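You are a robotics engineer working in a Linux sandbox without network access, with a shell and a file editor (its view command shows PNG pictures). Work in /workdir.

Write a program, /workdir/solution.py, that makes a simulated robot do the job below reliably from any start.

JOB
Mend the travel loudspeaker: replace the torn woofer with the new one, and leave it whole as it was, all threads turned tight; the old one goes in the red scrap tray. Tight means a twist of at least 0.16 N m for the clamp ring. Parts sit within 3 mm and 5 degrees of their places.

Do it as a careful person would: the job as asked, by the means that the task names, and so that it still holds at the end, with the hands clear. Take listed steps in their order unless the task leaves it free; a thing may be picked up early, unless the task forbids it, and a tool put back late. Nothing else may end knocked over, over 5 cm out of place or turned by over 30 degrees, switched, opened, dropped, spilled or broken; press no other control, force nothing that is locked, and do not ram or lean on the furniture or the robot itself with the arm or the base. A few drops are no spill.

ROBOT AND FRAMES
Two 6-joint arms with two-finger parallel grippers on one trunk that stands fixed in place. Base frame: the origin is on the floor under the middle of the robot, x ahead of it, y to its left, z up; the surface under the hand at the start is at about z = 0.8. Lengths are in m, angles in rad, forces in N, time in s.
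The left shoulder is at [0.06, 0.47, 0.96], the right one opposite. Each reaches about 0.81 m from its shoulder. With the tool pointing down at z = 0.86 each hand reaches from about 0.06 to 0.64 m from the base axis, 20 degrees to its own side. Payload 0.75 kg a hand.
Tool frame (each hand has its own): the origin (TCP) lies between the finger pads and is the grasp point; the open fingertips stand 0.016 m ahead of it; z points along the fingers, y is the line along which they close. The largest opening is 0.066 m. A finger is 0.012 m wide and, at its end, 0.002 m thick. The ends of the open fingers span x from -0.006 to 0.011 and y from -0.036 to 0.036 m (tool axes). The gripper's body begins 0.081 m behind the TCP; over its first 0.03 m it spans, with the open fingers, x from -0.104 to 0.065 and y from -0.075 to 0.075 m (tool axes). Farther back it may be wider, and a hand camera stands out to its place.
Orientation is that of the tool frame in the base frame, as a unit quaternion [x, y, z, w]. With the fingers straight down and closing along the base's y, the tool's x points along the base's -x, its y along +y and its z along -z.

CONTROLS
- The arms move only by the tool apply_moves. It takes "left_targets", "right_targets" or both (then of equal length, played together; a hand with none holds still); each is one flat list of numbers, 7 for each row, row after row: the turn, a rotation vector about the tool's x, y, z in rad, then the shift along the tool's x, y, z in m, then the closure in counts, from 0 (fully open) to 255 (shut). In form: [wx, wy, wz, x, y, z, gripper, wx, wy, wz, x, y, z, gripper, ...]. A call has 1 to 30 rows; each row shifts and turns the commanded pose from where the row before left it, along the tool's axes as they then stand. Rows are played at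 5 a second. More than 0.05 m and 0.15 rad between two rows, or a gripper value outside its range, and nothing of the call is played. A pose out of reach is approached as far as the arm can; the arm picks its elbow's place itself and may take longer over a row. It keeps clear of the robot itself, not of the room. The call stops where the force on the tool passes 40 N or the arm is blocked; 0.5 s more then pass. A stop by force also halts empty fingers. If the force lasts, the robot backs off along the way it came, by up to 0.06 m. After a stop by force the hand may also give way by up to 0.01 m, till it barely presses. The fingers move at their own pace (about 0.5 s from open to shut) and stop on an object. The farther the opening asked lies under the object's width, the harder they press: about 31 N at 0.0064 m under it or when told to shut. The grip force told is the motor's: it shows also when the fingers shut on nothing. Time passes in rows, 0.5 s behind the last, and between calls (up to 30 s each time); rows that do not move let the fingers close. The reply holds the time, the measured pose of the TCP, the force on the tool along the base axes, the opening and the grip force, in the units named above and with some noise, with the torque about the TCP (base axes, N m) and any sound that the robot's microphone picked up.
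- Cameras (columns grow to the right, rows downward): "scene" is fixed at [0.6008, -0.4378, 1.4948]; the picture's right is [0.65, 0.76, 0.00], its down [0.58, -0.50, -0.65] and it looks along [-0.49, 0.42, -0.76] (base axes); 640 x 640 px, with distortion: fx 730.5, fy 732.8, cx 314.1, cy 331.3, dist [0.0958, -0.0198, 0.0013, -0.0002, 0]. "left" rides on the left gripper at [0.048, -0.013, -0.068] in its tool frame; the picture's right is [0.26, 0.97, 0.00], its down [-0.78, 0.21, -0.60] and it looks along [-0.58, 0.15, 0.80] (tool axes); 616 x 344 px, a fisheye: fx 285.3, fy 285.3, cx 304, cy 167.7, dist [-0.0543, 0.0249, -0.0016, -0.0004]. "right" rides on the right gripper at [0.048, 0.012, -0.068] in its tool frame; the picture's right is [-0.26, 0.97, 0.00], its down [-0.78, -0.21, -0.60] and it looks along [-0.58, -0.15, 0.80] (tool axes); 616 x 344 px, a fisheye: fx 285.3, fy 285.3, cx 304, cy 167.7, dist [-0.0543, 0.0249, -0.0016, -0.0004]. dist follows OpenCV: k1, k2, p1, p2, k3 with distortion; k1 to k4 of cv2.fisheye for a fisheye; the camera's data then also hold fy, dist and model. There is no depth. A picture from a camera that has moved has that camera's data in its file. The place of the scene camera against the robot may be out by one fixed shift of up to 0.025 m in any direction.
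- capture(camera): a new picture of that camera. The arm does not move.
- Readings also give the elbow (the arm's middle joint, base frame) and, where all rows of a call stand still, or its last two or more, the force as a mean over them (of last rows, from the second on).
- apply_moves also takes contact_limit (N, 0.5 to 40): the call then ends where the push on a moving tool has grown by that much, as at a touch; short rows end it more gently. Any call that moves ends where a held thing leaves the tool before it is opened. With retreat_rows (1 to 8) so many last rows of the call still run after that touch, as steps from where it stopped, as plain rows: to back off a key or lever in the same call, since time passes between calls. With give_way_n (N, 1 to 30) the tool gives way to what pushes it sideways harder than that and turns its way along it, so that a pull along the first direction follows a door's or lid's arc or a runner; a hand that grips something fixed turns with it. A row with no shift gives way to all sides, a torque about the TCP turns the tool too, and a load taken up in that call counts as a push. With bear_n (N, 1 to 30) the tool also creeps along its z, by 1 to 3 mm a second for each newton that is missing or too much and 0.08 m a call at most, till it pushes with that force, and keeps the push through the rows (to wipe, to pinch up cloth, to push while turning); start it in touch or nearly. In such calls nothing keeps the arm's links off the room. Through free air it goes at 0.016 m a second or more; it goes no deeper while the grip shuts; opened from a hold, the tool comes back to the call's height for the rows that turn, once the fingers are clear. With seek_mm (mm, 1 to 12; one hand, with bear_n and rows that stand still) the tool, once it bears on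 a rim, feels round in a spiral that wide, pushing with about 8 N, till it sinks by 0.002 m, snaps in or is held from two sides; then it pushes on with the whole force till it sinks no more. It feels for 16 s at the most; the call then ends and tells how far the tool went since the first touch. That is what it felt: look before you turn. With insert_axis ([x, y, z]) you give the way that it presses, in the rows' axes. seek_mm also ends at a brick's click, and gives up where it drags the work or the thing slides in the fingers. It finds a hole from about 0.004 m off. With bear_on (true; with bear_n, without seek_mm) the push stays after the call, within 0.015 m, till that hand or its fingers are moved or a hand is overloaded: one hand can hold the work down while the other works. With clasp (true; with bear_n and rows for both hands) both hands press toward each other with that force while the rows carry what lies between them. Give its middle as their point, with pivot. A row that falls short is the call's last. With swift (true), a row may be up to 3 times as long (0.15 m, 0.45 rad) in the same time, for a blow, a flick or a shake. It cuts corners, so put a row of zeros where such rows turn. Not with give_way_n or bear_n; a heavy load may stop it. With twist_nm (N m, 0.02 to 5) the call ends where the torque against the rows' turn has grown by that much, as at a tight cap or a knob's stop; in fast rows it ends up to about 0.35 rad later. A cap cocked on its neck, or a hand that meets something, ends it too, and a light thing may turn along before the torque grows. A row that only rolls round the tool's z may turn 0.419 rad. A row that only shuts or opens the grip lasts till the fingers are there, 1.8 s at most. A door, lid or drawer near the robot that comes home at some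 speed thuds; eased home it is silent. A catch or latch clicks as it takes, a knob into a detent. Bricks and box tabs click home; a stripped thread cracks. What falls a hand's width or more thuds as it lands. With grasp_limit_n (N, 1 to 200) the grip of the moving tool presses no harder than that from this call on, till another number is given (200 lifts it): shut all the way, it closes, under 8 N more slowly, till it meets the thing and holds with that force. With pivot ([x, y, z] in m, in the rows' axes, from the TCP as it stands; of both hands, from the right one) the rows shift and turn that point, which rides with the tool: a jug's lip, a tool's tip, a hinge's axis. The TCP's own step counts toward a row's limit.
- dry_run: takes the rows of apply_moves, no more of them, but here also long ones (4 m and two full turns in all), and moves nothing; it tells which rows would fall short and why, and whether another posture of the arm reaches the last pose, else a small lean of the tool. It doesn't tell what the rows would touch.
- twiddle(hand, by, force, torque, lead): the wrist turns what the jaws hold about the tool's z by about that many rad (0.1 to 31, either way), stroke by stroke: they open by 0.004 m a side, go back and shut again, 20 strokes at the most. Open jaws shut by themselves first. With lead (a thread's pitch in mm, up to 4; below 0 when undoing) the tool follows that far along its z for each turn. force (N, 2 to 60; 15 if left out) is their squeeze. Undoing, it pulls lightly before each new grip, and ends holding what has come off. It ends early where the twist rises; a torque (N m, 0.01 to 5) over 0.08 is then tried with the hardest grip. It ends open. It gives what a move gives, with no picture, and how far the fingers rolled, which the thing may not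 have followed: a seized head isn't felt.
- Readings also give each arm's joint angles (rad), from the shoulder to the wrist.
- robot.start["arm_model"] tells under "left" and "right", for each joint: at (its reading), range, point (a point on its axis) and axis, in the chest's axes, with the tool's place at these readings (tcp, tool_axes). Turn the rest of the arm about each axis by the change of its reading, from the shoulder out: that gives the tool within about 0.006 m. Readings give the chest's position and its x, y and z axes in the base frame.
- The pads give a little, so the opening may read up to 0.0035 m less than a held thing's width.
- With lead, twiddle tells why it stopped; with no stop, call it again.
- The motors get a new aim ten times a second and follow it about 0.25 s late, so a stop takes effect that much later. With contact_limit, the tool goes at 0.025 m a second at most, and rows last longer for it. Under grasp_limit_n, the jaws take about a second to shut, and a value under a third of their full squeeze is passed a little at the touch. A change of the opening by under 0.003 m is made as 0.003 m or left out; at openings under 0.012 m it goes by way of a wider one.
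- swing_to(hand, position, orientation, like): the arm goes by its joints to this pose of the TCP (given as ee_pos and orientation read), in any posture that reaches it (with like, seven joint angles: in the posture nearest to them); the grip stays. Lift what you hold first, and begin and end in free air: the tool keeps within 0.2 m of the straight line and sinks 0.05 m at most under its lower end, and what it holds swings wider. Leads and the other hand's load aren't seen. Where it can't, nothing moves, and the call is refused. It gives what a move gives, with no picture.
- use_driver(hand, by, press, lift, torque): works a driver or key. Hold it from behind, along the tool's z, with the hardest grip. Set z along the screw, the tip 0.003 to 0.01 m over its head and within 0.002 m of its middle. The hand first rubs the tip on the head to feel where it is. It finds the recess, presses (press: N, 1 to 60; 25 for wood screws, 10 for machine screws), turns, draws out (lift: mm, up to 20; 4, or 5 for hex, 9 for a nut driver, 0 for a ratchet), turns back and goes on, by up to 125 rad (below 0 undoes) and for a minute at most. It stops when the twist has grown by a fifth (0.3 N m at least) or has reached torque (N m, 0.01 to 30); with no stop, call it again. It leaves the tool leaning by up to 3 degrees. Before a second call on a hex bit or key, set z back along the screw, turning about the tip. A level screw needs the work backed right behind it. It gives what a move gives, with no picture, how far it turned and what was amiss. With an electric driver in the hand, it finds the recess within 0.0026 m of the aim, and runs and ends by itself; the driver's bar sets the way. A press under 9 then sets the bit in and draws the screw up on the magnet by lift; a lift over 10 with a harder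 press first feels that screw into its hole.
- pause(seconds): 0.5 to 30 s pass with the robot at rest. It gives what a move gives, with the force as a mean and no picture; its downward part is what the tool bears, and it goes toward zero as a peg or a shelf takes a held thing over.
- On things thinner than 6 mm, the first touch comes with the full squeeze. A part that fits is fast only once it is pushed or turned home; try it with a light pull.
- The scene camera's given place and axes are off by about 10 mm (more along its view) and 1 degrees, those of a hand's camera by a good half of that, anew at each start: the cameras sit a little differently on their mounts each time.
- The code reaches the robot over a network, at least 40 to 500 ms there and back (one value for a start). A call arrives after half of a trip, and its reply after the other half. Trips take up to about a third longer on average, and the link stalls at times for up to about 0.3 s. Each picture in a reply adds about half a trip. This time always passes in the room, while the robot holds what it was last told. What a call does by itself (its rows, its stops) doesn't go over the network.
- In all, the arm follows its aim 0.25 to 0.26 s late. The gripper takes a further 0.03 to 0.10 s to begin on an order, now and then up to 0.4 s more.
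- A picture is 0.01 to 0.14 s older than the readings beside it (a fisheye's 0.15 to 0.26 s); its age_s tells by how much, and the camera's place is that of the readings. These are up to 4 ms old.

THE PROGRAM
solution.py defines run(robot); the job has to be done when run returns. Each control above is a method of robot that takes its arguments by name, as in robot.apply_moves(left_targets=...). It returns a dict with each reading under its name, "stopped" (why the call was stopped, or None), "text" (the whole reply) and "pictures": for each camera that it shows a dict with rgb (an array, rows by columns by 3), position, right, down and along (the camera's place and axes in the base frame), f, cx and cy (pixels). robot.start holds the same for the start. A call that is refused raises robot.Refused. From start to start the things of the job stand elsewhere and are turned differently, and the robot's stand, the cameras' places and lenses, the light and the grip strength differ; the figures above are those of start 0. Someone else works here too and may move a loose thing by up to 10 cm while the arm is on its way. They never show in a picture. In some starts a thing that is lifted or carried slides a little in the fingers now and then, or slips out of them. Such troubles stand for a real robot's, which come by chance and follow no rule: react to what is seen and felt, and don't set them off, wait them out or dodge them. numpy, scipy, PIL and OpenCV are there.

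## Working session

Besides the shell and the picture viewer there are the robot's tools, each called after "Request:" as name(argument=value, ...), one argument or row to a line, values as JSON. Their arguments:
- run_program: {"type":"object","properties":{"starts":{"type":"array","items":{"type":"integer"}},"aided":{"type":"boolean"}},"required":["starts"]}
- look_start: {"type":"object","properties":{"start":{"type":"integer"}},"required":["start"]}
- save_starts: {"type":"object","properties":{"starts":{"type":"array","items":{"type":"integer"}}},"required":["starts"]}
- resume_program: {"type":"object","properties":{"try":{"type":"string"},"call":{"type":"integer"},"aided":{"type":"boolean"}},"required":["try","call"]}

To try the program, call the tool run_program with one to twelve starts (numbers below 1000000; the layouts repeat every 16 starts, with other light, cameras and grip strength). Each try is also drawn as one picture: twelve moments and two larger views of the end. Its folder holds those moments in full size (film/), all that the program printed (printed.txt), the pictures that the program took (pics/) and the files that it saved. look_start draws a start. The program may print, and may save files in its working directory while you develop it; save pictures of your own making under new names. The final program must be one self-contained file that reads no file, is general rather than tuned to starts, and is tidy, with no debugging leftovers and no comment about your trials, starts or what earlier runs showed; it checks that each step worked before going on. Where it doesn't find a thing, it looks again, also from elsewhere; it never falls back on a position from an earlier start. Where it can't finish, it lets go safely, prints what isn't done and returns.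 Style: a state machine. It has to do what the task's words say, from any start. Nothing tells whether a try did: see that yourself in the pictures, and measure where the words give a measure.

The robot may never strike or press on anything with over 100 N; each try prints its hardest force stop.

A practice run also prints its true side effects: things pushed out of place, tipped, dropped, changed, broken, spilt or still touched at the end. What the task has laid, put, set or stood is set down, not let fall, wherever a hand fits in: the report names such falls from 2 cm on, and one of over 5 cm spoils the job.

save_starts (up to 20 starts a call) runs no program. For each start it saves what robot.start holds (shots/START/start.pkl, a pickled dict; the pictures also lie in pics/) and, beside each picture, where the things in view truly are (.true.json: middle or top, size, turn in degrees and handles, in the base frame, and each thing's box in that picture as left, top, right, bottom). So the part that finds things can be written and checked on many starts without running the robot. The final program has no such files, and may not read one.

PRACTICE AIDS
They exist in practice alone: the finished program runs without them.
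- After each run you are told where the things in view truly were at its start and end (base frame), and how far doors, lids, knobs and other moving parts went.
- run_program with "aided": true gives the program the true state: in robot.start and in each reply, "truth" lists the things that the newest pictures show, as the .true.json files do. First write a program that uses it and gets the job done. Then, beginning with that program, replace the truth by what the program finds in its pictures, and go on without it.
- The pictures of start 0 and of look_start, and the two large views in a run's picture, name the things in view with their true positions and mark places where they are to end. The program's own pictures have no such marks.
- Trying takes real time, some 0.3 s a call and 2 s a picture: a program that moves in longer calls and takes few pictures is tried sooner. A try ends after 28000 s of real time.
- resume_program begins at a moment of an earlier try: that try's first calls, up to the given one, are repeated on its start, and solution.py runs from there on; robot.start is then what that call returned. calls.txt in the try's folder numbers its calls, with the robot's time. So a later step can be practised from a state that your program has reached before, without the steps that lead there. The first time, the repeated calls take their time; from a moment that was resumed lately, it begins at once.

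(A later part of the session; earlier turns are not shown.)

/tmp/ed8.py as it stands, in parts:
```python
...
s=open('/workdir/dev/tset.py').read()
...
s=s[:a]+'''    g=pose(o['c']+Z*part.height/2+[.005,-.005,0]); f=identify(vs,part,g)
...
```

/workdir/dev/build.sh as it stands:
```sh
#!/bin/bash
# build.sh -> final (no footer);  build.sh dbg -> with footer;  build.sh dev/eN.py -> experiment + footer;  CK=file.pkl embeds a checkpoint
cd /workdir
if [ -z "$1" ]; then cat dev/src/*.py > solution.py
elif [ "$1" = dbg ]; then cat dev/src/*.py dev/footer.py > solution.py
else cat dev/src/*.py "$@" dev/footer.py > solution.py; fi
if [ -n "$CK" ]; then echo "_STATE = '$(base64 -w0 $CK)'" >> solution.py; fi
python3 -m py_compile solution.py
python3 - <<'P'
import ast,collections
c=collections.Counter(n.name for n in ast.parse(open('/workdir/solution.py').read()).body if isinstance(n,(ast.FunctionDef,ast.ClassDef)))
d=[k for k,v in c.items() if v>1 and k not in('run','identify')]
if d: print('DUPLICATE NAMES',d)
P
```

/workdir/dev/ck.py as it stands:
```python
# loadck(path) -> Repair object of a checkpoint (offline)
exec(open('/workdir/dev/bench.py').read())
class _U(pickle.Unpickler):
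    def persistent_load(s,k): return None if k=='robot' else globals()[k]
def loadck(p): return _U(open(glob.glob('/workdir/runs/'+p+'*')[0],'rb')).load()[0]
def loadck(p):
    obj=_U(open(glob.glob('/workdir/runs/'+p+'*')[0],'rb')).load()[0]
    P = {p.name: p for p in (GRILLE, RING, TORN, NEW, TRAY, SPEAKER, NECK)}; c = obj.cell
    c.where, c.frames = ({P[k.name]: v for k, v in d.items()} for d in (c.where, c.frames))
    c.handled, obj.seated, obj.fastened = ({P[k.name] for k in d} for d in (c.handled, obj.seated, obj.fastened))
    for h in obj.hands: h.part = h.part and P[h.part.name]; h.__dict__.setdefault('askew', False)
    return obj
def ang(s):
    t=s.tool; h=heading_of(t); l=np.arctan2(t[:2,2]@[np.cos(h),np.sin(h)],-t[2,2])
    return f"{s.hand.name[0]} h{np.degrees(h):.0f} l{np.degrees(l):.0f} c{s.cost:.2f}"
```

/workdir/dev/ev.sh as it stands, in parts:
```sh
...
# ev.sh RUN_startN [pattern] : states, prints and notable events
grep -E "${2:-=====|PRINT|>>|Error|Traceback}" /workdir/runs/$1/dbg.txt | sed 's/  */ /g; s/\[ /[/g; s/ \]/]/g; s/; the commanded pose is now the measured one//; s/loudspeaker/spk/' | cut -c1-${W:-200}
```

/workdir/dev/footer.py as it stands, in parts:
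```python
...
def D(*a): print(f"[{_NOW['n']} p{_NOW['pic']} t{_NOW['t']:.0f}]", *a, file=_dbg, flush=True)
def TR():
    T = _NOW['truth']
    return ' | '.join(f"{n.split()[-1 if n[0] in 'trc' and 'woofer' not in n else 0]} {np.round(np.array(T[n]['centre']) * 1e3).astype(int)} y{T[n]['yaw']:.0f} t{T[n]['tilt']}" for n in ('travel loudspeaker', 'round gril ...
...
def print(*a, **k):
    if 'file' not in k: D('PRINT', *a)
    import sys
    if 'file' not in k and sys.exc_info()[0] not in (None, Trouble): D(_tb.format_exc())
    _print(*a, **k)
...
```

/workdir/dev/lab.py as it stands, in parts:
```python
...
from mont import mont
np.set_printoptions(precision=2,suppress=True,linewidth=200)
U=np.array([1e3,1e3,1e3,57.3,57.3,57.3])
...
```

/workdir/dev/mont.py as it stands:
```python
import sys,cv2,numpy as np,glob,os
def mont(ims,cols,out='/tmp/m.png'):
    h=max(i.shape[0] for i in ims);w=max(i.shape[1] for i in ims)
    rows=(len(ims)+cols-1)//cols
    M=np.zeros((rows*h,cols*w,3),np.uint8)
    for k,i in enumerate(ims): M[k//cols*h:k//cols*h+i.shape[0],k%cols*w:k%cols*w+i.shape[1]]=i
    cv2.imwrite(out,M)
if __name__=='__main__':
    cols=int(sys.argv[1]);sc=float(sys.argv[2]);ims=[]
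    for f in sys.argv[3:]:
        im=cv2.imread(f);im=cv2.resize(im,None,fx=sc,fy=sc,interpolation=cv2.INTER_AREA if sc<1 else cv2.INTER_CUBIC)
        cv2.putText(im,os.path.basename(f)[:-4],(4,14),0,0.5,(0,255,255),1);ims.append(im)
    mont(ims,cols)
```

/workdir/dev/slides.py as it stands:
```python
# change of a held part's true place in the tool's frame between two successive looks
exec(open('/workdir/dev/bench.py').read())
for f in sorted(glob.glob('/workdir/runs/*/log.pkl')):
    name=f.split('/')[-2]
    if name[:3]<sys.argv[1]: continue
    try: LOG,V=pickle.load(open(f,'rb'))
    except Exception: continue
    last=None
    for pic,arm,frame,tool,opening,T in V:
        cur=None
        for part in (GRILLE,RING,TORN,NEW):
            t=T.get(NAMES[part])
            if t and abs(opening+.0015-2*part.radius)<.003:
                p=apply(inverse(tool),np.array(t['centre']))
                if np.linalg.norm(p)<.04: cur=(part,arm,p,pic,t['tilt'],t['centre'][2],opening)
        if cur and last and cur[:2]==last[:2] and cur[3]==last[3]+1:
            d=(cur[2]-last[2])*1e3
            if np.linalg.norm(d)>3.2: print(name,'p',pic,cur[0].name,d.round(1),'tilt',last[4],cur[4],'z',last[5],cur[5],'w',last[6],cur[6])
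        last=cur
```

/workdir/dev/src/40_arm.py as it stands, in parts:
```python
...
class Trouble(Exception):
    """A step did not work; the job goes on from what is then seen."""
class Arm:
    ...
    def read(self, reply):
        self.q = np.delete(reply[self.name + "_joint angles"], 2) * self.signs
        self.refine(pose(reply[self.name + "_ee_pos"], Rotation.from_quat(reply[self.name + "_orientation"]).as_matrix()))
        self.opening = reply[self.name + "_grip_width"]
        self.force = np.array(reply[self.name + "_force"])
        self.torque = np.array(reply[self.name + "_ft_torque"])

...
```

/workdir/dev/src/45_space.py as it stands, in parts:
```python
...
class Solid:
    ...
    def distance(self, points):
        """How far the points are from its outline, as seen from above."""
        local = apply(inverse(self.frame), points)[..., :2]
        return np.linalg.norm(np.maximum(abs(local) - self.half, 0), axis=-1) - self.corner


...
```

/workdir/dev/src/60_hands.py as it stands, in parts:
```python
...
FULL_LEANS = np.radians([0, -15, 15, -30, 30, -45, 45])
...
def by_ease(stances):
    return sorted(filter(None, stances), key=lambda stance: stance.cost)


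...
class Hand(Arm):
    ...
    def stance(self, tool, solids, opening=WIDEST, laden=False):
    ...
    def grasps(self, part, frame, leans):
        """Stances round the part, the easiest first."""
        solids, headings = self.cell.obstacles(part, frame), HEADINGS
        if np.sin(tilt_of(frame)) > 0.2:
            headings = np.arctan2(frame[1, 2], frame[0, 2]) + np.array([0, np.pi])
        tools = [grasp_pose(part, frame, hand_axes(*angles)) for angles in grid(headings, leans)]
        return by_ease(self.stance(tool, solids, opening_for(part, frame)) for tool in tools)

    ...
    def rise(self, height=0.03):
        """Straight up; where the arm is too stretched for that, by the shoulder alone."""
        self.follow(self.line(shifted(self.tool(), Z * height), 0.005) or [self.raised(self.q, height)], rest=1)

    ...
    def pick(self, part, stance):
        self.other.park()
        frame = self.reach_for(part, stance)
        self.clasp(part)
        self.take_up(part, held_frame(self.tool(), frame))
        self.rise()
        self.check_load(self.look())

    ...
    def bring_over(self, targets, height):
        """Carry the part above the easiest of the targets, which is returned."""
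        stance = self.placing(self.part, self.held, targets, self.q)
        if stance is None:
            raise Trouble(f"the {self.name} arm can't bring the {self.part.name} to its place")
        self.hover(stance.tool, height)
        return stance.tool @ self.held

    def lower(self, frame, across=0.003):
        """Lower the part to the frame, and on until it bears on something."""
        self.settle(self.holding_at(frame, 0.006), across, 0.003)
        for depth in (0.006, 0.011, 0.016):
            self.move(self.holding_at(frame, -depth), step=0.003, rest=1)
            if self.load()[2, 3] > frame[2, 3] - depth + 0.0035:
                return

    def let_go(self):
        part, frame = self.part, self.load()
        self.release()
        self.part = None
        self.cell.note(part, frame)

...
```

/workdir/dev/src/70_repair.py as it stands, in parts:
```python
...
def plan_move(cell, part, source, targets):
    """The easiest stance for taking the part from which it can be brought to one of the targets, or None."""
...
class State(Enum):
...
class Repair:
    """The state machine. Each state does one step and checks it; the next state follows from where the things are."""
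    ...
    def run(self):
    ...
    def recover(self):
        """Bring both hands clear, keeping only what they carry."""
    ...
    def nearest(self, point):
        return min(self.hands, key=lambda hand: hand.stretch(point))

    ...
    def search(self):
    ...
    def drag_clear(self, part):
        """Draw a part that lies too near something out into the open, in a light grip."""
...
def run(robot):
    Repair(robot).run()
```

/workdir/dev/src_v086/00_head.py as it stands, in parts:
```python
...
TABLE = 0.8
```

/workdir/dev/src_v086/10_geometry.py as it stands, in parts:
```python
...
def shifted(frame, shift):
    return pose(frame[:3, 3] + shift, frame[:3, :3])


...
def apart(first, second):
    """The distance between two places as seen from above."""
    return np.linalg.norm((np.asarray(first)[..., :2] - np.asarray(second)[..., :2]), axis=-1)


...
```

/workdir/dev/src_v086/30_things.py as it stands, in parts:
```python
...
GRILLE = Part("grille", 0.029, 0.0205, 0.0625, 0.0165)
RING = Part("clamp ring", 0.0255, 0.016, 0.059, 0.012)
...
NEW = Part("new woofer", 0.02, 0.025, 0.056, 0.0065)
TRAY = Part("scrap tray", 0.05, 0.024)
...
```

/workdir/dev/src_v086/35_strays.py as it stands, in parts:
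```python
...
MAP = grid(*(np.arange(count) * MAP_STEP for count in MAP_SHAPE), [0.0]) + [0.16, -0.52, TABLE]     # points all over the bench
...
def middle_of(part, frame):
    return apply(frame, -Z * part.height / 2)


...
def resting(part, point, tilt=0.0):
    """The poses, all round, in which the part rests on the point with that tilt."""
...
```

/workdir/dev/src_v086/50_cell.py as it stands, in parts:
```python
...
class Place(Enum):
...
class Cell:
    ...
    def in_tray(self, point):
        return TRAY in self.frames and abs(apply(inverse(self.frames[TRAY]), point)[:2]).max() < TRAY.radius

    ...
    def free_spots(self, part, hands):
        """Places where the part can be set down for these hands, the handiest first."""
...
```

```bash
cd /workdir
cat > dev/e48.py <<'P'


# lay the new woofer on its side close to a wall again and again, and let the program stand it up
PATIENCE = 30
_C = dict(n=0); CYCLES = 3
def flip(self):
    cell = self.cell; rng = np.random.default_rng(_NOW['n'])
    global LEANS
    source = cell.frames[NEW]; keep, LEANS = LEANS, np.radians([-45, 45]); tilt = 1.2
    spots = list(islice(cell.free_spots(NEW, [self.nearest(source[:3, 3])]), 14))
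    for k in rng.permutation(len(spots))[:12]:
        poses = resting(NEW, spots[k], tilt); poses = [poses[i] for i in rng.permutation(len(poses))[:16]]
        if stance := plan_move(cell, NEW, source, poses): break
    LEANS = keep
    if not stance: raise Trouble('no flip plan')
    hand = stance.hand; hand.pick(NEW, stance)
    target = hand.bring_over(poses, 0.03); hand.lower(target); hand.let_go(); hand.rise()
    cell.where[NEW] = Place.UNKNOWN; self.search(); D('FLIPPED', TR())
    frame, solids = cell.frames[NEW], cell.solids([NEW]); start = middle_of(NEW, frame) * [1, 1, 0] + Z * TABLE
    d = np.min([s.distance(MAP) for s in solids], axis=0) - .02
    spots = MAP[(d > .002) & (d < .012) & (apart(MAP, start) < .13)]; shares = np.linspace(0, 1, 7)[1:, None]
    pinches = by_ease(p for h in cell.hands for p in h.pinches(NEW, frame))[:10]
    for spot in rng.permutation(spots)[:150]:
        shift = spot - start
        if min(s.distance(start + shares * shift).min() for s in solids) < .021 or cell.in_tray(spot): continue
        if any(h.grasps(NEW, shifted(frame, shift), FULL_LEANS) for h in cell.hands): continue
        for p in pinches:
            if all(p.hand.stance(shifted(p.tool, w), solids, .055) for w in shares * shift):
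                keep = globals()['plan_drag']; globals()['plan_drag'] = lambda *a: (p, shift)
                try: self.drag_clear(NEW)
                finally: globals()['plan_drag'] = keep
                D('STAGED'); return
    raise Trouble('no wall')
def pull_grille(self):
    _C['n'] += 1
    try: flip(self)
    except Trouble as e: D('harness', e); self.recover()
Repair.pull_grille = pull_grille
_due = Repair.due
def due(self):
    d = [s for s in _due(self) if s is not State.SLIDE]
    return [] if d[0] is State.PULL_GRILLE and _C['n'] >= CYCLES else d
Repair.due = due
_drag = Repair.drag_clear
def _drag2(self, part):
    D('DRAG from', [t for t in TR().split('|') if 'new' in t]); _drag(self, part); D('DRAG to', middle_of(part, self.cell.frames[part]) * 1e3)
Repair.drag_clear = _drag2
P
dev/build.sh dev/e48.py
```

```text
(no output)
```

Request:
run_program(
  starts=[1,3,6,8,10,11],
  aided=true,
)

```text
start 1: the program ran to its end; ended at 493 s after 243 calls; force stops 0; side effects: none; picture: runs/089_start1/film.png
truly, at the start (base frame, m): travel loudspeaker middle [0.316, -0.037, 0.824], turned -57.0 degrees; new woofer middle [0.266, -0.24, 0.812], turned 141.0 degrees; clamp ring middle [0.299, -0.011, 0.851], turned -57.0 degrees; round grille middle [0.299, -0.011, 0.852], turned -57.0 degrees; torn woofer middle [0.299, -0.011, 0.843], turned -57.0 degrees; red scrap tray top [0.29, 0.14, 0.804], turned -87.0 degrees; scrap tray middle [0.29, 0.14, 0.812], turned -87.0 degrees; screw tray middle [0.55, -0.405, 0.804], turned -90.0 degrees; bottom cover middle [0.601, -0.1, 0.802], turned -88.0 degrees; index card middle [0.54, 0.165, 0.801], turned 0.0 degrees; right-channel speaker middle [0.652, -0.392, 0.805],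 turned -90.0 degrees; fault note middle [0.61, 0.02, 0.802], turned -82.0 degrees
truly, at the end (base frame, m): travel loudspeaker middle [0.315, -0.036, 0.824], turned -58.0 degrees; new woofer middle [0.267, -0.118, 0.812], turned -123.0 degrees; clamp ring middle [0.299, -0.01, 0.851], turned -58.0 degrees; round grille middle [0.299, -0.01, 0.852], turned -58.0 degrees; torn woofer middle [0.299, -0.01, 0.843], turned -58.0 degrees; red scrap tray top [0.29, 0.14, 0.804], turned -87.0 degrees; scrap tray middle [0.29, 0.14, 0.812], turned -87.0 degrees; bottom cover middle [0.601, -0.1, 0.802], turned -88.0 degrees; fault note middle [0.61, 0.02, 0.802], turned -82.0 degrees; index card middle [0.54, 0.165, 0.801], turned 0.0 degrees; screw tray middle [0.55, -0.405, 0.804], turned -90.0 degrees; battery link middle [0.574, -0.439, 0.804], turned -82.0 degrees
truly, parts that move: laptop lid turns from 0 (shut) to 125 (open) degrees: -0 at the start, -0 to -0 on the way, -0 at the end
The loudspeaker is mended.

start 3: the program ran to its end; ended at 716 s after 261 calls; force stops 0; side effects: ts woofer on the floor; picture: runs/089_start3/film.png
truly, at the start (base frame, m): travel loudspeaker middle [0.392, 0.09, 0.824], turned -43.0 degrees; new woofer middle [0.422, -0.028, 0.812], turned -83.0 degrees; clamp ring middle [0.369, 0.111, 0.851], turned -43.0 degrees; round grille middle [0.369, 0.111, 0.852], turned -43.0 degrees; torn woofer middle [0.369, 0.111, 0.843], turned -43.0 degrees; red scrap tray top [0.34, 0.24, 0.804], turned -87.0 degrees; scrap tray middle [0.34, 0.24, 0.812], turned -87.0 degrees; index card middle [0.59, 0.265, 0.801], turned 0.0 degrees; bottom cover middle [0.651, 0.0, 0.802], turned -88.0 degrees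; rubber stamp middle [0.695, 0.235, 0.833], turned -90.0 degrees; fault note middle [0.66, 0.12, 0.802], turned -82.0 degrees; ink pad middle [0.75, 0.295, 0.805], turned -90.0 degrees; screw tray middle [0.6, -0.305, 0.804], turned -90.0 degrees
truly, at the end (base frame, m): travel loudspeaker middle [0.392, 0.089, 0.824], turned -42.0 degrees; clamp ring middle [0.369, 0.11, 0.851], turned -42.0 degrees; round grille middle [0.369, 0.11, 0.852], turned -42.0 degrees; torn woofer middle [0.369, 0.11, 0.843], turned -42.0 degrees; red scrap tray top [0.34, 0.24, 0.804], turned -87.0 degrees; scrap tray middle [0.34, 0.24, 0.812], turned -87.0 degrees; screw tray middle [0.6, -0.305, 0.804], turned -90.0 degrees; battery link middle [0.624, -0.339, 0.804], turned -82.0 degrees; laptop middle [0.663, -0.6, 0.813], turned -90.0 degrees; board screw middle [0.614, -0.278, 0.805], turned -50.0 degrees; index card middle [0.59, 0.265, 0.801], turned 0.0 degrees; board screw middle [0.63, -0.282, 0.805], turned 30.0 degrees; board screw middle [0.614, -0.259, 0.805], turned -90.0 degrees; laptop lid middle [0.661, -0.6, 0.802], turned to -0.0 degrees (shut 0.0, open 125.0); board screw middle [0.63, -0.263, 0.805], turned -10.0 degrees; port board middle [0.732, -0.442, 0.817], turned -90.0 degrees
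truly, parts that move: laptop lid turns from 0 (shut) to 125 (open) degrees: -0 at the start, -0 to -0 on the way, -0 at the end; glue drying box power key slides from 0 (shut) to 2 (open) mm: -0 at the start, -0 to -0 on the way, -0 at the end
find a thing: the new woofer is nowhere to be seen
stand a fallen part on the bench: no hand can take the new woofer as it lies
stand a fallen part on the bench: no hand can take the new woofer as it lies
stand a fallen part on the bench: no hand can take the new woofer as it lies
stand a fallen part on the bench: no hand can take the new woofer as it lies
stand a fallen part on the bench: no hand can take the new woofer as it lies
stand a fallen part on the bench: no hand can take the new woofer as it lies
stand a fallen part on the bench: no hand can take the new woofer as it lies
stand a fallen part on the bench: no hand can take the new woofer as it lies
stand a fallen part on the bench: no hand can take the new woofer as it lies
stand a fallen part on the bench: no hand can take the new woofer as it lies
Not done: stand a fallen part on the bench; pull the grille off; unscrew the clamp ring; put the torn woofer in the scrap tray; put the new woofer in; set the clamp ring on its thread; turn the clamp ring tight; set the grille on; press the grille home; check the work.

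start 6: the program ran to its end; ended at 813 s after 352 calls; force stops 0; side effects: none; picture: runs/089_start6/film.png
truly, at the start (base frame, m): travel loudspeaker middle [0.36, -0.162, 0.824], turned -75.0 degrees; new woofer middle [0.262, -0.066, 0.812], turned 167.0 degrees; clamp ring middle [0.352, -0.132, 0.851], turned -75.0 degrees; round grille middle [0.352, -0.132, 0.852], turned -75.0 degrees; torn woofer middle [0.352, -0.132, 0.843], turned -75.0 degrees; red scrap tray top [0.326, 0.034, 0.804], turned 96.0 degrees; scrap tray middle [0.326, 0.034, 0.812], turned 96.0 degrees; screw tray middle [0.55, -0.355, 0.804], turned -90.0 degrees; battery link middle [0.574, -0.389, 0.804], turned -82.0 degrees; index card middle [0.54, 0.215, 0.801], turned 0.0 degrees; fault note middle [0.61, 0.07, 0.802], turned -82.0 degrees; bottom cover middle [0.601, -0.05, 0.802], turned -88.0 degrees; right-channel speaker middle [0.652, -0.342, 0.805], turned -90.0 degrees; rubber stamp middle [0.645, 0.185, 0.833], turned -90.0 degrees; port board middle [0.682, -0.492, 0.817], turned -90.0 degrees; five point driver middle [0.775, -0.331, 0.872], turned -90.0 degrees
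truly, at the end (base frame, m): travel loudspeaker middle [0.36, -0.162, 0.824], turned -75.0 degrees; new woofer middle [0.436, -0.101, 0.812], turned -165.0 degrees; clamp ring middle [0.352, -0.132, 0.851], turned -75.0 degrees; round grille middle [0.352, -0.132, 0.852], turned -75.0 degrees; torn woofer middle [0.352, -0.132, 0.843], turned -75.0 degrees; red scrap tray top [0.325, 0.034, 0.804], turned 96.0 degrees; bottom cover middle [0.601, -0.05, 0.802], turned -88.0 degrees; board screw middle [0.564, -0.309, 0.805], turned -90.0 degrees; scrap tray middle [0.325, 0.034, 0.812], turned 96.0 degrees; board screw middle [0.564, -0.328, 0.805], turned -50.0 degrees; screw tray middle [0.55, -0.355, 0.804], turned -90.0 degrees; fault note middle [0.61, 0.07, 0.802], turned -82.0 degrees; battery link middle [0.574, -0.389, 0.804], turned -82.0 degrees; right-channel speaker middle [0.652, -0.342, 0.805], turned -90.0 degrees; index card middle [0.54, 0.215, 0.801], turned 0.0 degrees; port board middle [0.682, -0.492, 0.817], turned -90.0 degrees
truly, parts that move: laptop lid turns from 0 (shut) to 125 (open) degrees: -0 at the start, -0 to -0 on the way, -0 at the end; glue drying box power key slides from 0 (shut) to 2 (open) mm: -0 at the start, -0 to -0 on the way, -0 at the end
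The loudspeaker is mended.

start 8: the program ran to its end; ended at 506 s after 232 calls; force stops 0; side effects: none; picture: runs/089_start8/film.png
truly, at the start (base frame, m): travel loudspeaker middle [0.359, -0.045, 0.824], turned -19.0 degrees; new woofer middle [0.354, -0.183, 0.812], turned 61.0 degrees; clamp ring middle [0.33, -0.035, 0.851], turned -19.0 degrees; round grille middle [0.33, -0.035, 0.852], turned -19.0 degrees; torn woofer middle [0.33, -0.035, 0.843], turned -19.0 degrees; red scrap tray top [0.29, 0.19, 0.804], turned -87.0 degrees; scrap tray middle [0.29, 0.19, 0.812], turned -87.0 degrees; index card middle [0.54, 0.215, 0.801], turned 0.0 degrees; fault note middle [0.61, 0.07, 0.802], turned -82.0 degrees; bottom cover middle [0.601, -0.05, 0.802], turned -88.0 degrees
truly, at the end (base frame, m): travel loudspeaker middle [0.36, -0.041, 0.824], turned -22.0 degrees; new woofer middle [0.253, -0.127, 0.812], turned -32.0 degrees; clamp ring middle [0.331, -0.029, 0.851], turned -22.0 degrees; round grille middle [0.331, -0.029, 0.852], turned -22.0 degrees; torn woofer middle [0.331, -0.029, 0.843], turned -22.0 degrees; red scrap tray top [0.29, 0.19, 0.804], turned -87.0 degrees; scrap tray middle [0.29, 0.19, 0.812], turned -87.0 degrees; bottom cover middle [0.601, -0.05, 0.802], turned -88.0 degrees; fault note middle [0.61, 0.07, 0.802], turned -82.0 degrees; screw tray middle [0.55, -0.355, 0.804], turned -90.0 degrees; index card middle [0.54, 0.215, 0.801], turned 0.0 degrees
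truly, parts that move: laptop lid turns from 0 (shut) to 125 (open) degrees: -0 at the start, -0 to -0 on the way, -0 at the end
The loudspeaker is mended.

start 10: the program ran to its end; ended at 399 s after 184 calls; force stops 0; side effects: ts woofer on the floor; picture: runs/089_start10/film.png
truly, at the start (base frame, m): travel loudspeaker middle [0.297, -0.164, 0.824], turned -97.0 degrees; new woofer middle [0.456, -0.228, 0.812], turned 34.0 degrees; clamp ring middle [0.3, -0.133, 0.851], turned -97.0 degrees; round grille middle [0.3, -0.133, 0.852], turned -97.0 degrees; torn woofer middle [0.3, -0.133, 0.843], turned -97.0 degrees; red scrap tray top [0.427, -0.083, 0.804], turned 130.0 degrees; scrap tray middle [0.427, -0.083, 0.812], turned 130.0 degrees; screw tray middle [0.6, -0.505, 0.804], turned -90.0 degrees; battery link middle [0.624, -0.539, 0.804], turned -82.0 degrees; index card middle [0.59, 0.065, 0.801], turned 0.0 degrees; bottom cover middle [0.651, -0.2, 0.802], turned -88.0 degrees; right-channel speaker middle [0.702, -0.492, 0.805], turned -90.0 degrees; fault note middle [0.66, -0.08, 0.802], turned -82.0 degrees; star driver middle [0.825, -0.445, 0.872], turned -90.0 degrees
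truly, at the end (base frame, m): travel loudspeaker middle [0.297, -0.164, 0.824], turned -97.0 degrees; new woofer middle [0.28, -0.089, 0.012], turned 161.0 degrees; clamp ring middle [0.3, -0.133, 0.851], turned -97.0 degrees; round grille middle [0.3, -0.133, 0.852], turned -97.0 degrees; torn woofer middle [0.3, -0.133, 0.843], turned -97.0 degrees; red scrap tray top [0.427, -0.083, 0.804], turned 130.0 degrees; screw tray middle [0.6, -0.505, 0.804], turned -90.0 degrees; battery link middle [0.624, -0.539, 0.804], turned -82.0 degrees; right-channel speaker middle [0.702, -0.492, 0.805], turned -90.0 degrees
truly, parts that move: laptop lid turns from 0 (shut) to 125 (open) degrees: -0 at the start, -0 to -0 on the way, -0 at the end
stand a fallen part on the bench: no hand can take the new woofer as it lies
stand a fallen part on the bench: no hand can take the new woofer as it lies
stand a fallen part on the bench: no hand can take the new woofer as it lies
stand a fallen part on the bench: no hand can take the new woofer as it lies
stand a fallen part on the bench: no hand can take the new woofer as it lies
stand a fallen part on the bench: no hand can take the new woofer as it lies
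stand a fallen part on the bench: no hand can take the new woofer as it lies
stand a fallen part on the bench: no hand can take the new woofer as it lies
stand a fallen part on the bench: no hand can take the new woofer as it lies
stand a fallen part on the bench: no hand can take the new woofer as it lies
Not done: stand a fallen part on the bench; pull the grille off; unscrew the clamp ring; put the torn woofer in the scrap tray; put the new woofer in; set the clamp ring on its thread; turn the clamp ring tight; set the grille on; press the grille home; check the work.

start 11: the program ran to its end; ended at 520 s after 254 calls; force stops 0; side effects: none; picture: runs/089_start11/film.png
truly, at the start (base frame, m): travel loudspeaker middle [0.324, 0.084, 0.824], turned -91.0 degrees; new woofer middle [0.441, 0.09, 0.812], turned 146.0 degrees; clamp ring middle [0.324, 0.115, 0.851], turned -91.0 degrees; round grille middle [0.324, 0.115, 0.852], turned -91.0 degrees; torn woofer middle [0.324, 0.115, 0.843], turned -91.0 degrees; red scrap tray top [0.34, 0.24, 0.804], turned -87.0 degrees; scrap tray middle [0.34, 0.24, 0.812], turned -87.0 degrees; bottom cover middle [0.651, 0.0, 0.802], turned -88.0 degrees; index card middle [0.59, 0.265, 0.801], turned 0.0 degrees; screw tray middle [0.6, -0.305, 0.804], turned -90.0 degrees
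truly, at the end (base frame, m): travel loudspeaker middle [0.324, 0.084, 0.824], turned -91.0 degrees; new woofer middle [0.414, 0.115, 0.812], turned -173.0 degrees; clamp ring middle [0.324, 0.115, 0.851], turned -91.0 degrees; round grille middle [0.324, 0.115, 0.852], turned -91.0 degrees; torn woofer middle [0.324, 0.115, 0.843], turned -91.0 degrees; red scrap tray top [0.34, 0.24, 0.804], turned -87.0 degrees; scrap tray middle [0.34, 0.24, 0.812], turned -87.0 degrees; index card middle [0.59, 0.265, 0.801], turned 0.0 degrees; fault note middle [0.66, 0.12, 0.802], turned -82.0 degrees; bottom cover middle [0.651, 0.0, 0.802], turned -88.0 degrees; screw tray middle [0.6, -0.305, 0.804], turned -90.0 degrees; laptop middle [0.663, -0.6, 0.813], turned -90.0 degrees; battery link middle [0.624, -0.339, 0.804], turned -82.0 degrees; board screw middle [0.614, -0.278, 0.805], turned -50.0 degrees; laptop lid middle [0.661, -0.6, 0.802], turned to -0.0 degrees (shut 0.0, open 125.0); board screw middle [0.63, -0.282, 0.805], turned 30.0 degrees
truly, parts that move: laptop lid turns from 0 (shut) to 125 (open) degrees: -0 at the start, -0 to -0 on the way, -0 at the end; glue drying box power key slides from 0 (shut) to 2 (open) mm: -0 at the start, -0 to -0 on the way, -0 at the end
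The loudspeaker is mended.
```

```bash
cd /workdir && for s in 3 10; do echo "--- $s"; grep "DRAG\|STAGED\|FLIPPED\|harness\|identify\|>>\|PRINT" runs/089_start$s/dbg.txt | sed 's/loudspeaker.*| new/new/' | cut -c1-200 | awk '!/no hand can|DRAG from/ || c++<8' | head -50; done
```

```text
--- 3
[49 p13 t103] identify new woofer 2 [340. -16. 825.] (array([333.9, -14.2, 817. ]), 68) | [' new [333 -19 816] y-103 t67']
[49 p13 t103] FLIPPED new [333 -19 816] y-103 t67
[49 p13 t103] DRAG from [' new [333 -19 816] y-103 t67']
[63 p15 t141] DRAG to [383.4  19.1 816.6]
[63 p15 t141] STAGED
[70 p18 t160] identify new woofer 2 [384.  20. 825.] (array([371.9,  16.4, 817. ]), 67) | [' new [374  11 817] y-102 t66']
[70 p18 t160] DRAG from [' new [374  11 817] y-102 t66']
[84 p20 t194] DRAG to [284.2  27.5 816.9]
[90 p23 t206] identify new woofer 2 [284.  24. 825.] (array([278.5,  29.7, 816.7]), 68) | [' new [283  24 817] y-100 t66']
[124 p30 t276] identify new woofer 2 [305.6   4.5 825. ] (array([305.5,   5. , 812.8]), 1) | [' new [310   0 812] y4 t0']
[154 p36 t342] identify new woofer 2 [324.  20. 825.] (array([317.4,  22.6, 815.4]), 67) | [' new [323  17 817] y51 t66']
[154 p36 t342] FLIPPED new [323  17 817] y51 t66
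[154 p36 t342] DRAG from [' new [323  17 817] y51 t66']
[167 p38 t379]   >> apply_moves ['heard: thud']
[169 p38 t383] DRAG to [208.8  87.1 816.5]
[169 p38 t383] STAGED
[183 p44 t460] identify new woofer 2 [536.  48. 825.] None | []
[194 p49 t527] identify new woofer 2 [ 684. -440.  825.] None | []
[200 p52 t555] identify new woofer 2 [ 668. -396.  825.] None | []
[205 p54 t586] PRINT find a thing: the new woofer is nowhere to be seen
[220 p59 t660] identify new woofer 2 [ 668. -268.  825.] (array([ 686. , -296. ,  819.8]), 154) | []
[220 p59 t660] DRAG from []
[220 p59 t660] PRINT stand a fallen part on the bench: no hand can take the new woofer as it lies
[224 p59 t672] DRAG from []
[224 p59 t672] PRINT stand a fallen part on the bench: no hand can take the new woofer as it lies
[228 p59 t676] DRAG from []
[261 p59 t716] PRINT Not done: stand a fallen part on the bench; pull the grille off; unscrew the clamp ring; put the torn woofer in the scrap tray; put the new woofer in; set the clamp ring on its th
--- 10
[45 p13 t93] identify new woofer 2 [296. -56. 825.] (array([291.2, -57.1, 817.2]), 67) | [' new [289 -57 817] y-21 t66']
[45 p13 t93] FLIPPED new [289 -57 817] y-21 t66
[45 p13 t93] harness no wall
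[87 p20 t169] identify new woofer 2 [311.5 -43.3 825. ] (array([311.9, -43.5, 812.2]), 0) | [' new [310 -43 812] y148 t0']
[119 p26 t242] identify new woofer 2 [296. -40. 825.] (array([292.4, -43.8, 817.1]), 67) | [' new [291 -43 817] y62 t66']
[119 p26 t242] FLIPPED new [291 -43 817] y62 t66
[119 p26 t242] DRAG from [' new [291 -43 817] y62 t66']
[131 p28 t275]   >> apply_moves ['heard: thud']
[133 p28 t279] DRAG to [212.9 -12.  816.3]
[133 p28 t279] STAGED
[143 p33 t340] identify new woofer 2 [ 672. -520.  825.] (array([ 692.3, -513.4,  816.5]), 66) | [' new [280 -89  12] y161 t0']
[143 p33 t340] DRAG from [' new [280 -89  12] y161 t0']
[143 p33 t340] PRINT stand a fallen part on the bench: no hand can take the new woofer as it lies
[147 p33 t352] DRAG from [' new [280 -89  12] y161 t0']
[147 p33 t352] PRINT stand a fallen part on the bench: no hand can take the new woofer as it lies
[151 p33 t357] DRAG from [' new [280 -89  12] y161 t0']
[151 p33 t357] PRINT stand a fallen part on the bench: no hand can take the new woofer as it lies
[155 p33 t361] DRAG from [' new [280 -89  12] y161 t0']
[184 p33 t399] PRINT Not done: stand a fallen part on the bench; pull the grille off; unscrew the clamp ring; put the torn woofer in the scrap tray; put the new woofer in; set the clamp ring on its th
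```

```bash
cd /workdir && for s in 1 6 8 11; do echo "--- $s"; grep "DRAG\|STAGED\|FLIPPED\|harness\|identify\|>>\|PRINT" runs/089_start$s/dbg.txt | sed 's/loudspeaker.*| new/new/; s/identify new woofer.*|/   now/' | grep -v FLIPPED | cut -c1-120 | tr '\n' ' ' | sed 's/\[[0-9]* p[0-9]* t[0-9]*\]//g; s/  */ /g; s/DRAG from/\nDRAG from/g'; echo; done
```

```text
--- 1
 now [' new [ 279 -134 817] y135 t66'] 
DRAG from [' new [ 279 -134 817] y135 t66'] DRAG to [ 345.1 -128.1 816.8] STAGED now [' new [ 346 -127 817] y131 t66'] 
DRAG from [' new [ 346 -127 817] y131 t66'] DRAG to [ 272.2 -120.3 816.6] now [' new [ 274 -116 817] y127 t66'] now [' new [ 283 -135 812] y71 t0'] harness the right arm can't bring the new woofer to its place now [' new [ 284 -165 816] y-162 t67'] 
DRAG from [' new [ 284 -165 816] y-162 t67'] DRAG to [275.1 -88. 816.4] STAGED now [' new [268 -81 817] y-162 t66'] 
DRAG from [' new [268 -81 817] y-162 t66'] DRAG to [ 272.6 -124.7 816.2] now [' new [ 268 -115 817] y-165 t66'] now [' new [ 267 -118 812] y-123 t0'] PRINT The loudspeaker is mended. 
--- 6
 now [' new [426 -74 817] y-80 t66'] 
DRAG from [' new [426 -74 817] y-80 t66'] DRAG to [403.8 48.4 816.6] STAGED now [' new [397 44 817] y-94 t66'] 
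DRAG from [' new [397 44 817] y-94 t66'] DRAG to [427.7 88.5 816.8] now [' new [426 87 817] y-96 t66'] now [' new [272 -74 812] y57 t0'] now [' new [ 453 -145 817] y-32 t66'] 
DRAG from [' new [ 453 -145 817] y-32 t66'] DRAG to [ 412.7 -112.4 816.7] STAGED now [' new [ 413 -106 817] y-33 t66'] 
DRAG from [' new [ 413 -106 817] y-33 t66'] DRAG to [ 436.5 -104.2 816.9] now [' new [434 -97 817] y-36 t66'] now [' new [ 276 -159 817] y-169 t66'] now [' new [ 269 -154 812] y32 t0'] now [' new [270 -77 816] y24 t67'] 
DRAG from [' new [270 -77 816] y24 t67'] DRAG to [255.6 -32.2 816.3] STAGED now [' new [249 -27 817] y22 t66'] 
DRAG from [' new [249 -27 817] y22 t66'] DRAG to [232.7 -51.7 816.9] now [' new [226 -44 817] y24 t66'] now [' new [ 436 -101 812] y-165 t0'] PRINT The loudspeaker is mended. 
--- 8
 now [' new [ 332 -123 817] y93 t66'] 
DRAG from [' new [ 332 -123 817] y93 t66'] DRAG to [ 388.1 -107.5 816.5] STAGED now [' new [ 389 -110 817] y94 t66'] 
DRAG from [' new [ 389 -110 817] y94 t66'] DRAG to [ 324.3 -120.1 816.9] now [' new [ 325 -118 817] y96 t66'] now [' new [ 298 -114 812] y6 t0'] now [' new [ 306 -132 816] y116 t66'] 
DRAG from [' new [ 306 -132 816] y116 t66'] DRAG to [ 212.3 -103.9 816.8] STAGED now [' new [ 207 -101 817] y131 t66'] 
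DRAG from [' new [ 207 -101 817] y131 t66'] DRAG to [ 292.7 -108.4 816.7] now [' new [ 283 -108 817] y148 t66'] now [' new [ 307 -109 812] y-32 t0'] harness the new woofer is not where it was now [' new [ 253 -127 812] y-32 t0'] PRINT The loudspeaker is mended. 
--- 11
 harness the left arm can't bring the new woofer to its place now [' new [455 156 817] y37 t66'] 
DRAG from [' new [455 156 817] y37 t66'] DRAG to [391.7 120. 816.5] STAGED now [' new [387 113 817] y35 t66'] 
DRAG from [' new [387 113 817] y35 t66'] DRAG to [439.3 116.4 816.9] now [' new [433 113 817] y35 t66'] now [' new [415 114 812] y179 t0'] now [' new [414 113 816] y81 t66'] 
DRAG from [' new [414 113 816] y81 t66'] DRAG to [387.6 123.6 816.9] STAGED now [' new [384 115 817] y83 t66'] 
DRAG from [' new [384 115 817] y83 t66'] DRAG to [455.7 132.4 817. ] now [' new [445 125 817] y60 t66'] now [' new [414 115 812] y-173 t0'] PRINT The loudspeaker is mended. 
```

```bash
cd /workdir && cat > /tmp/t.py <<'P'
exec(open('/workdir/dev/ck.py').read())
for s in range(40,52):
    r=loadck(sorted(glob.glob(f'/workdir/runs/086_start{s}/ck_*INSERT*'))[0].split('runs/')[1]); c=r.cell
    x=MAP[c.bare,0]
    print(s,x.min().round(3),np.percentile(x,[.5,1,2]).round(3),'ring',c.frames[RING][:2,3].round(3),'grille',c.frames[GRILLE][:2,3].round(3),'new',c.frames[NEW][:2,3].round(3),'tray',c.frames[TRAY][:2,3].round(3))
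P
sed -i 's/precision=2/precision=3/' dev/lab.py; python3 /tmp/t.py
```

```text
40 0.192 [0.196 0.2   0.204] ring [ 0.298 -0.114] grille [0.267 0.017] new [ 0.357 -0.179] tray [0.293 0.192]
41 0.284 [0.288 0.292 0.296] ring [0.397 0.078] grille [0.51  0.206] new [ 0.405 -0.148] tray [0.393 0.189]
42 0.236 [0.236 0.24  0.244] ring [ 0.386 -0.194] grille [ 0.292 -0.009] new [ 0.458 -0.23 ] tray [ 0.429 -0.084]
43 0.208 [0.248 0.248 0.252] ring [0.405 0.047] grille [0.462 0.175] new [0.449 0.092] tray [0.347 0.241]
44 0.24 [0.244 0.244 0.248] ring [0.433 0.047] grille [0.466 0.126] new [0.25  0.018] tray [0.343 0.136]
45 0.336 [0.34  0.34  0.344] ring [ 0.401 -0.138] grille [0.389 0.045] new [ 0.379 -0.04 ] tray [0.475 0.152]
46 0.288 [0.292 0.296 0.296] ring [0.481 0.147] grille [0.382 0.117] new [ 0.499 -0.107] tray [0.397 0.24 ]
47 0.176 [0.18  0.184 0.188] ring [ 0.401 -0.098] grille [ 0.26  -0.086] new [ 0.25  -0.204] tray [0.342 0.007]
48 0.192 [0.192 0.196 0.204] ring [ 0.449 -0.147] grille [ 0.405 -0.069] new [ 0.271 -0.138] tray [0.321 0.009]
49 0.188 [0.192 0.196 0.2  ] ring [ 0.278 -0.133] grille [0.374 0.039] new [ 0.27  -0.241] tray [0.295 0.138]
50 0.224 [0.24  0.24  0.248] ring [ 0.317 -0.114] grille [0.371 0.018] new [ 0.33  -0.037] tray [0.325 0.125]
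51 0.204 [0.236 0.24  0.244] ring [0.302 0.05 ] grille [0.455 0.167] new [ 0.422 -0.029] tray [0.335 0.245]
```

```bash
cd /workdir; ls; ls dev dev/src; cat dev/build.sh; wc -l dev/src/*; ls runs | tail -5
```

```text
__pycache__
dev
pics
runs
shots
solution.py
start0
dev:
bench.py
brief.sh
build.sh
calls.py
cam.py
casefit.py
ck.py
cycles.py
e1.py
e10.py
e11.py
e12.py
e13.py
e14.py
e15.py
e16.py
e17.py
e18.py
e19.py
e2.py
e20.py
e21.py
e22.py
e23.py
e24.py
e25.py
e26.py
e3.py
e30.py
e31.py
e32.py
e33.py
e34.py
e35.py
e36.py
e37.py
e38.py
e39.py
e4.py
e40.py
e41.py
e42.py
e44.py
e45.py
e46.py
e47.py
e48.py
e5.py
e6.py
e7.py
e8.py
e9.py
ed.py
ev.sh
exp_common.py
fake.py
finger.pkl
fingerba.py
footer.py
handeye.py
jointfit.py
joints.py
kicks.py
lab.py
lib0.py
mc.py
mc2.py
mc3.py
mkset.py
mont.py
pic.py
raw43.py
rb.sh
rep.py
replay.py
ring_common.py
ringyaw.py
show.sh
slides.py
slips.py
solution_v087.py
src
src_v068
src_v086
src_v1
standups.py
sum.sh
tr.py
tset.py

dev/src:
00_head.py
10_geometry.py
20_vision.py
30_things.py
35_strays.py
40_arm.py
45_space.py
50_cell.py
60_hands.py
70_repair.py
#!/bin/bash
# build.sh -> final (no footer);  build.sh dbg -> with footer;  build.sh dev/eN.py -> experiment + footer;  CK=file.pkl embeds a checkpoint
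cd /workdir
if [ -z "$1" ]; then cat dev/src/*.py > solution.py
elif [ "$1" = dbg ]; then cat dev/src/*.py dev/footer.py > solution.py
else cat dev/src/*.py "$@" dev/footer.py > solution.py; fi
if [ -n "$CK" ]; then echo "_STATE = '$(base64 -w0 $CK)'" >> solution.py; fi
python3 -m py_compile solution.py
python3 - <<'P'
import ast,collections
c=collections.Counter(n.name for n in ast.parse(open('/workdir/solution.py').read()).body if isinstance(n,(ast.FunctionDef,ast.ClassDef)))
d=[k for k,v in c.items() if v>1 and k not in('run','identify')]
if d: print('DUPLICATE NAMES',d)
P
    17 dev/src/00_head.py
   153 dev/src/10_geometry.py
   293 dev/src/20_vision.py
   279 dev/src/30_things.py
   204 dev/src/35_strays.py
   234 dev/src/40_arm.py
   101 dev/src/45_space.py
   224 dev/src/50_cell.py
   380 dev/src/60_hands.py
   658 dev/src/70_repair.py
  2543 total
089_start10
089_start11
089_start3
089_start6
089_start8
```

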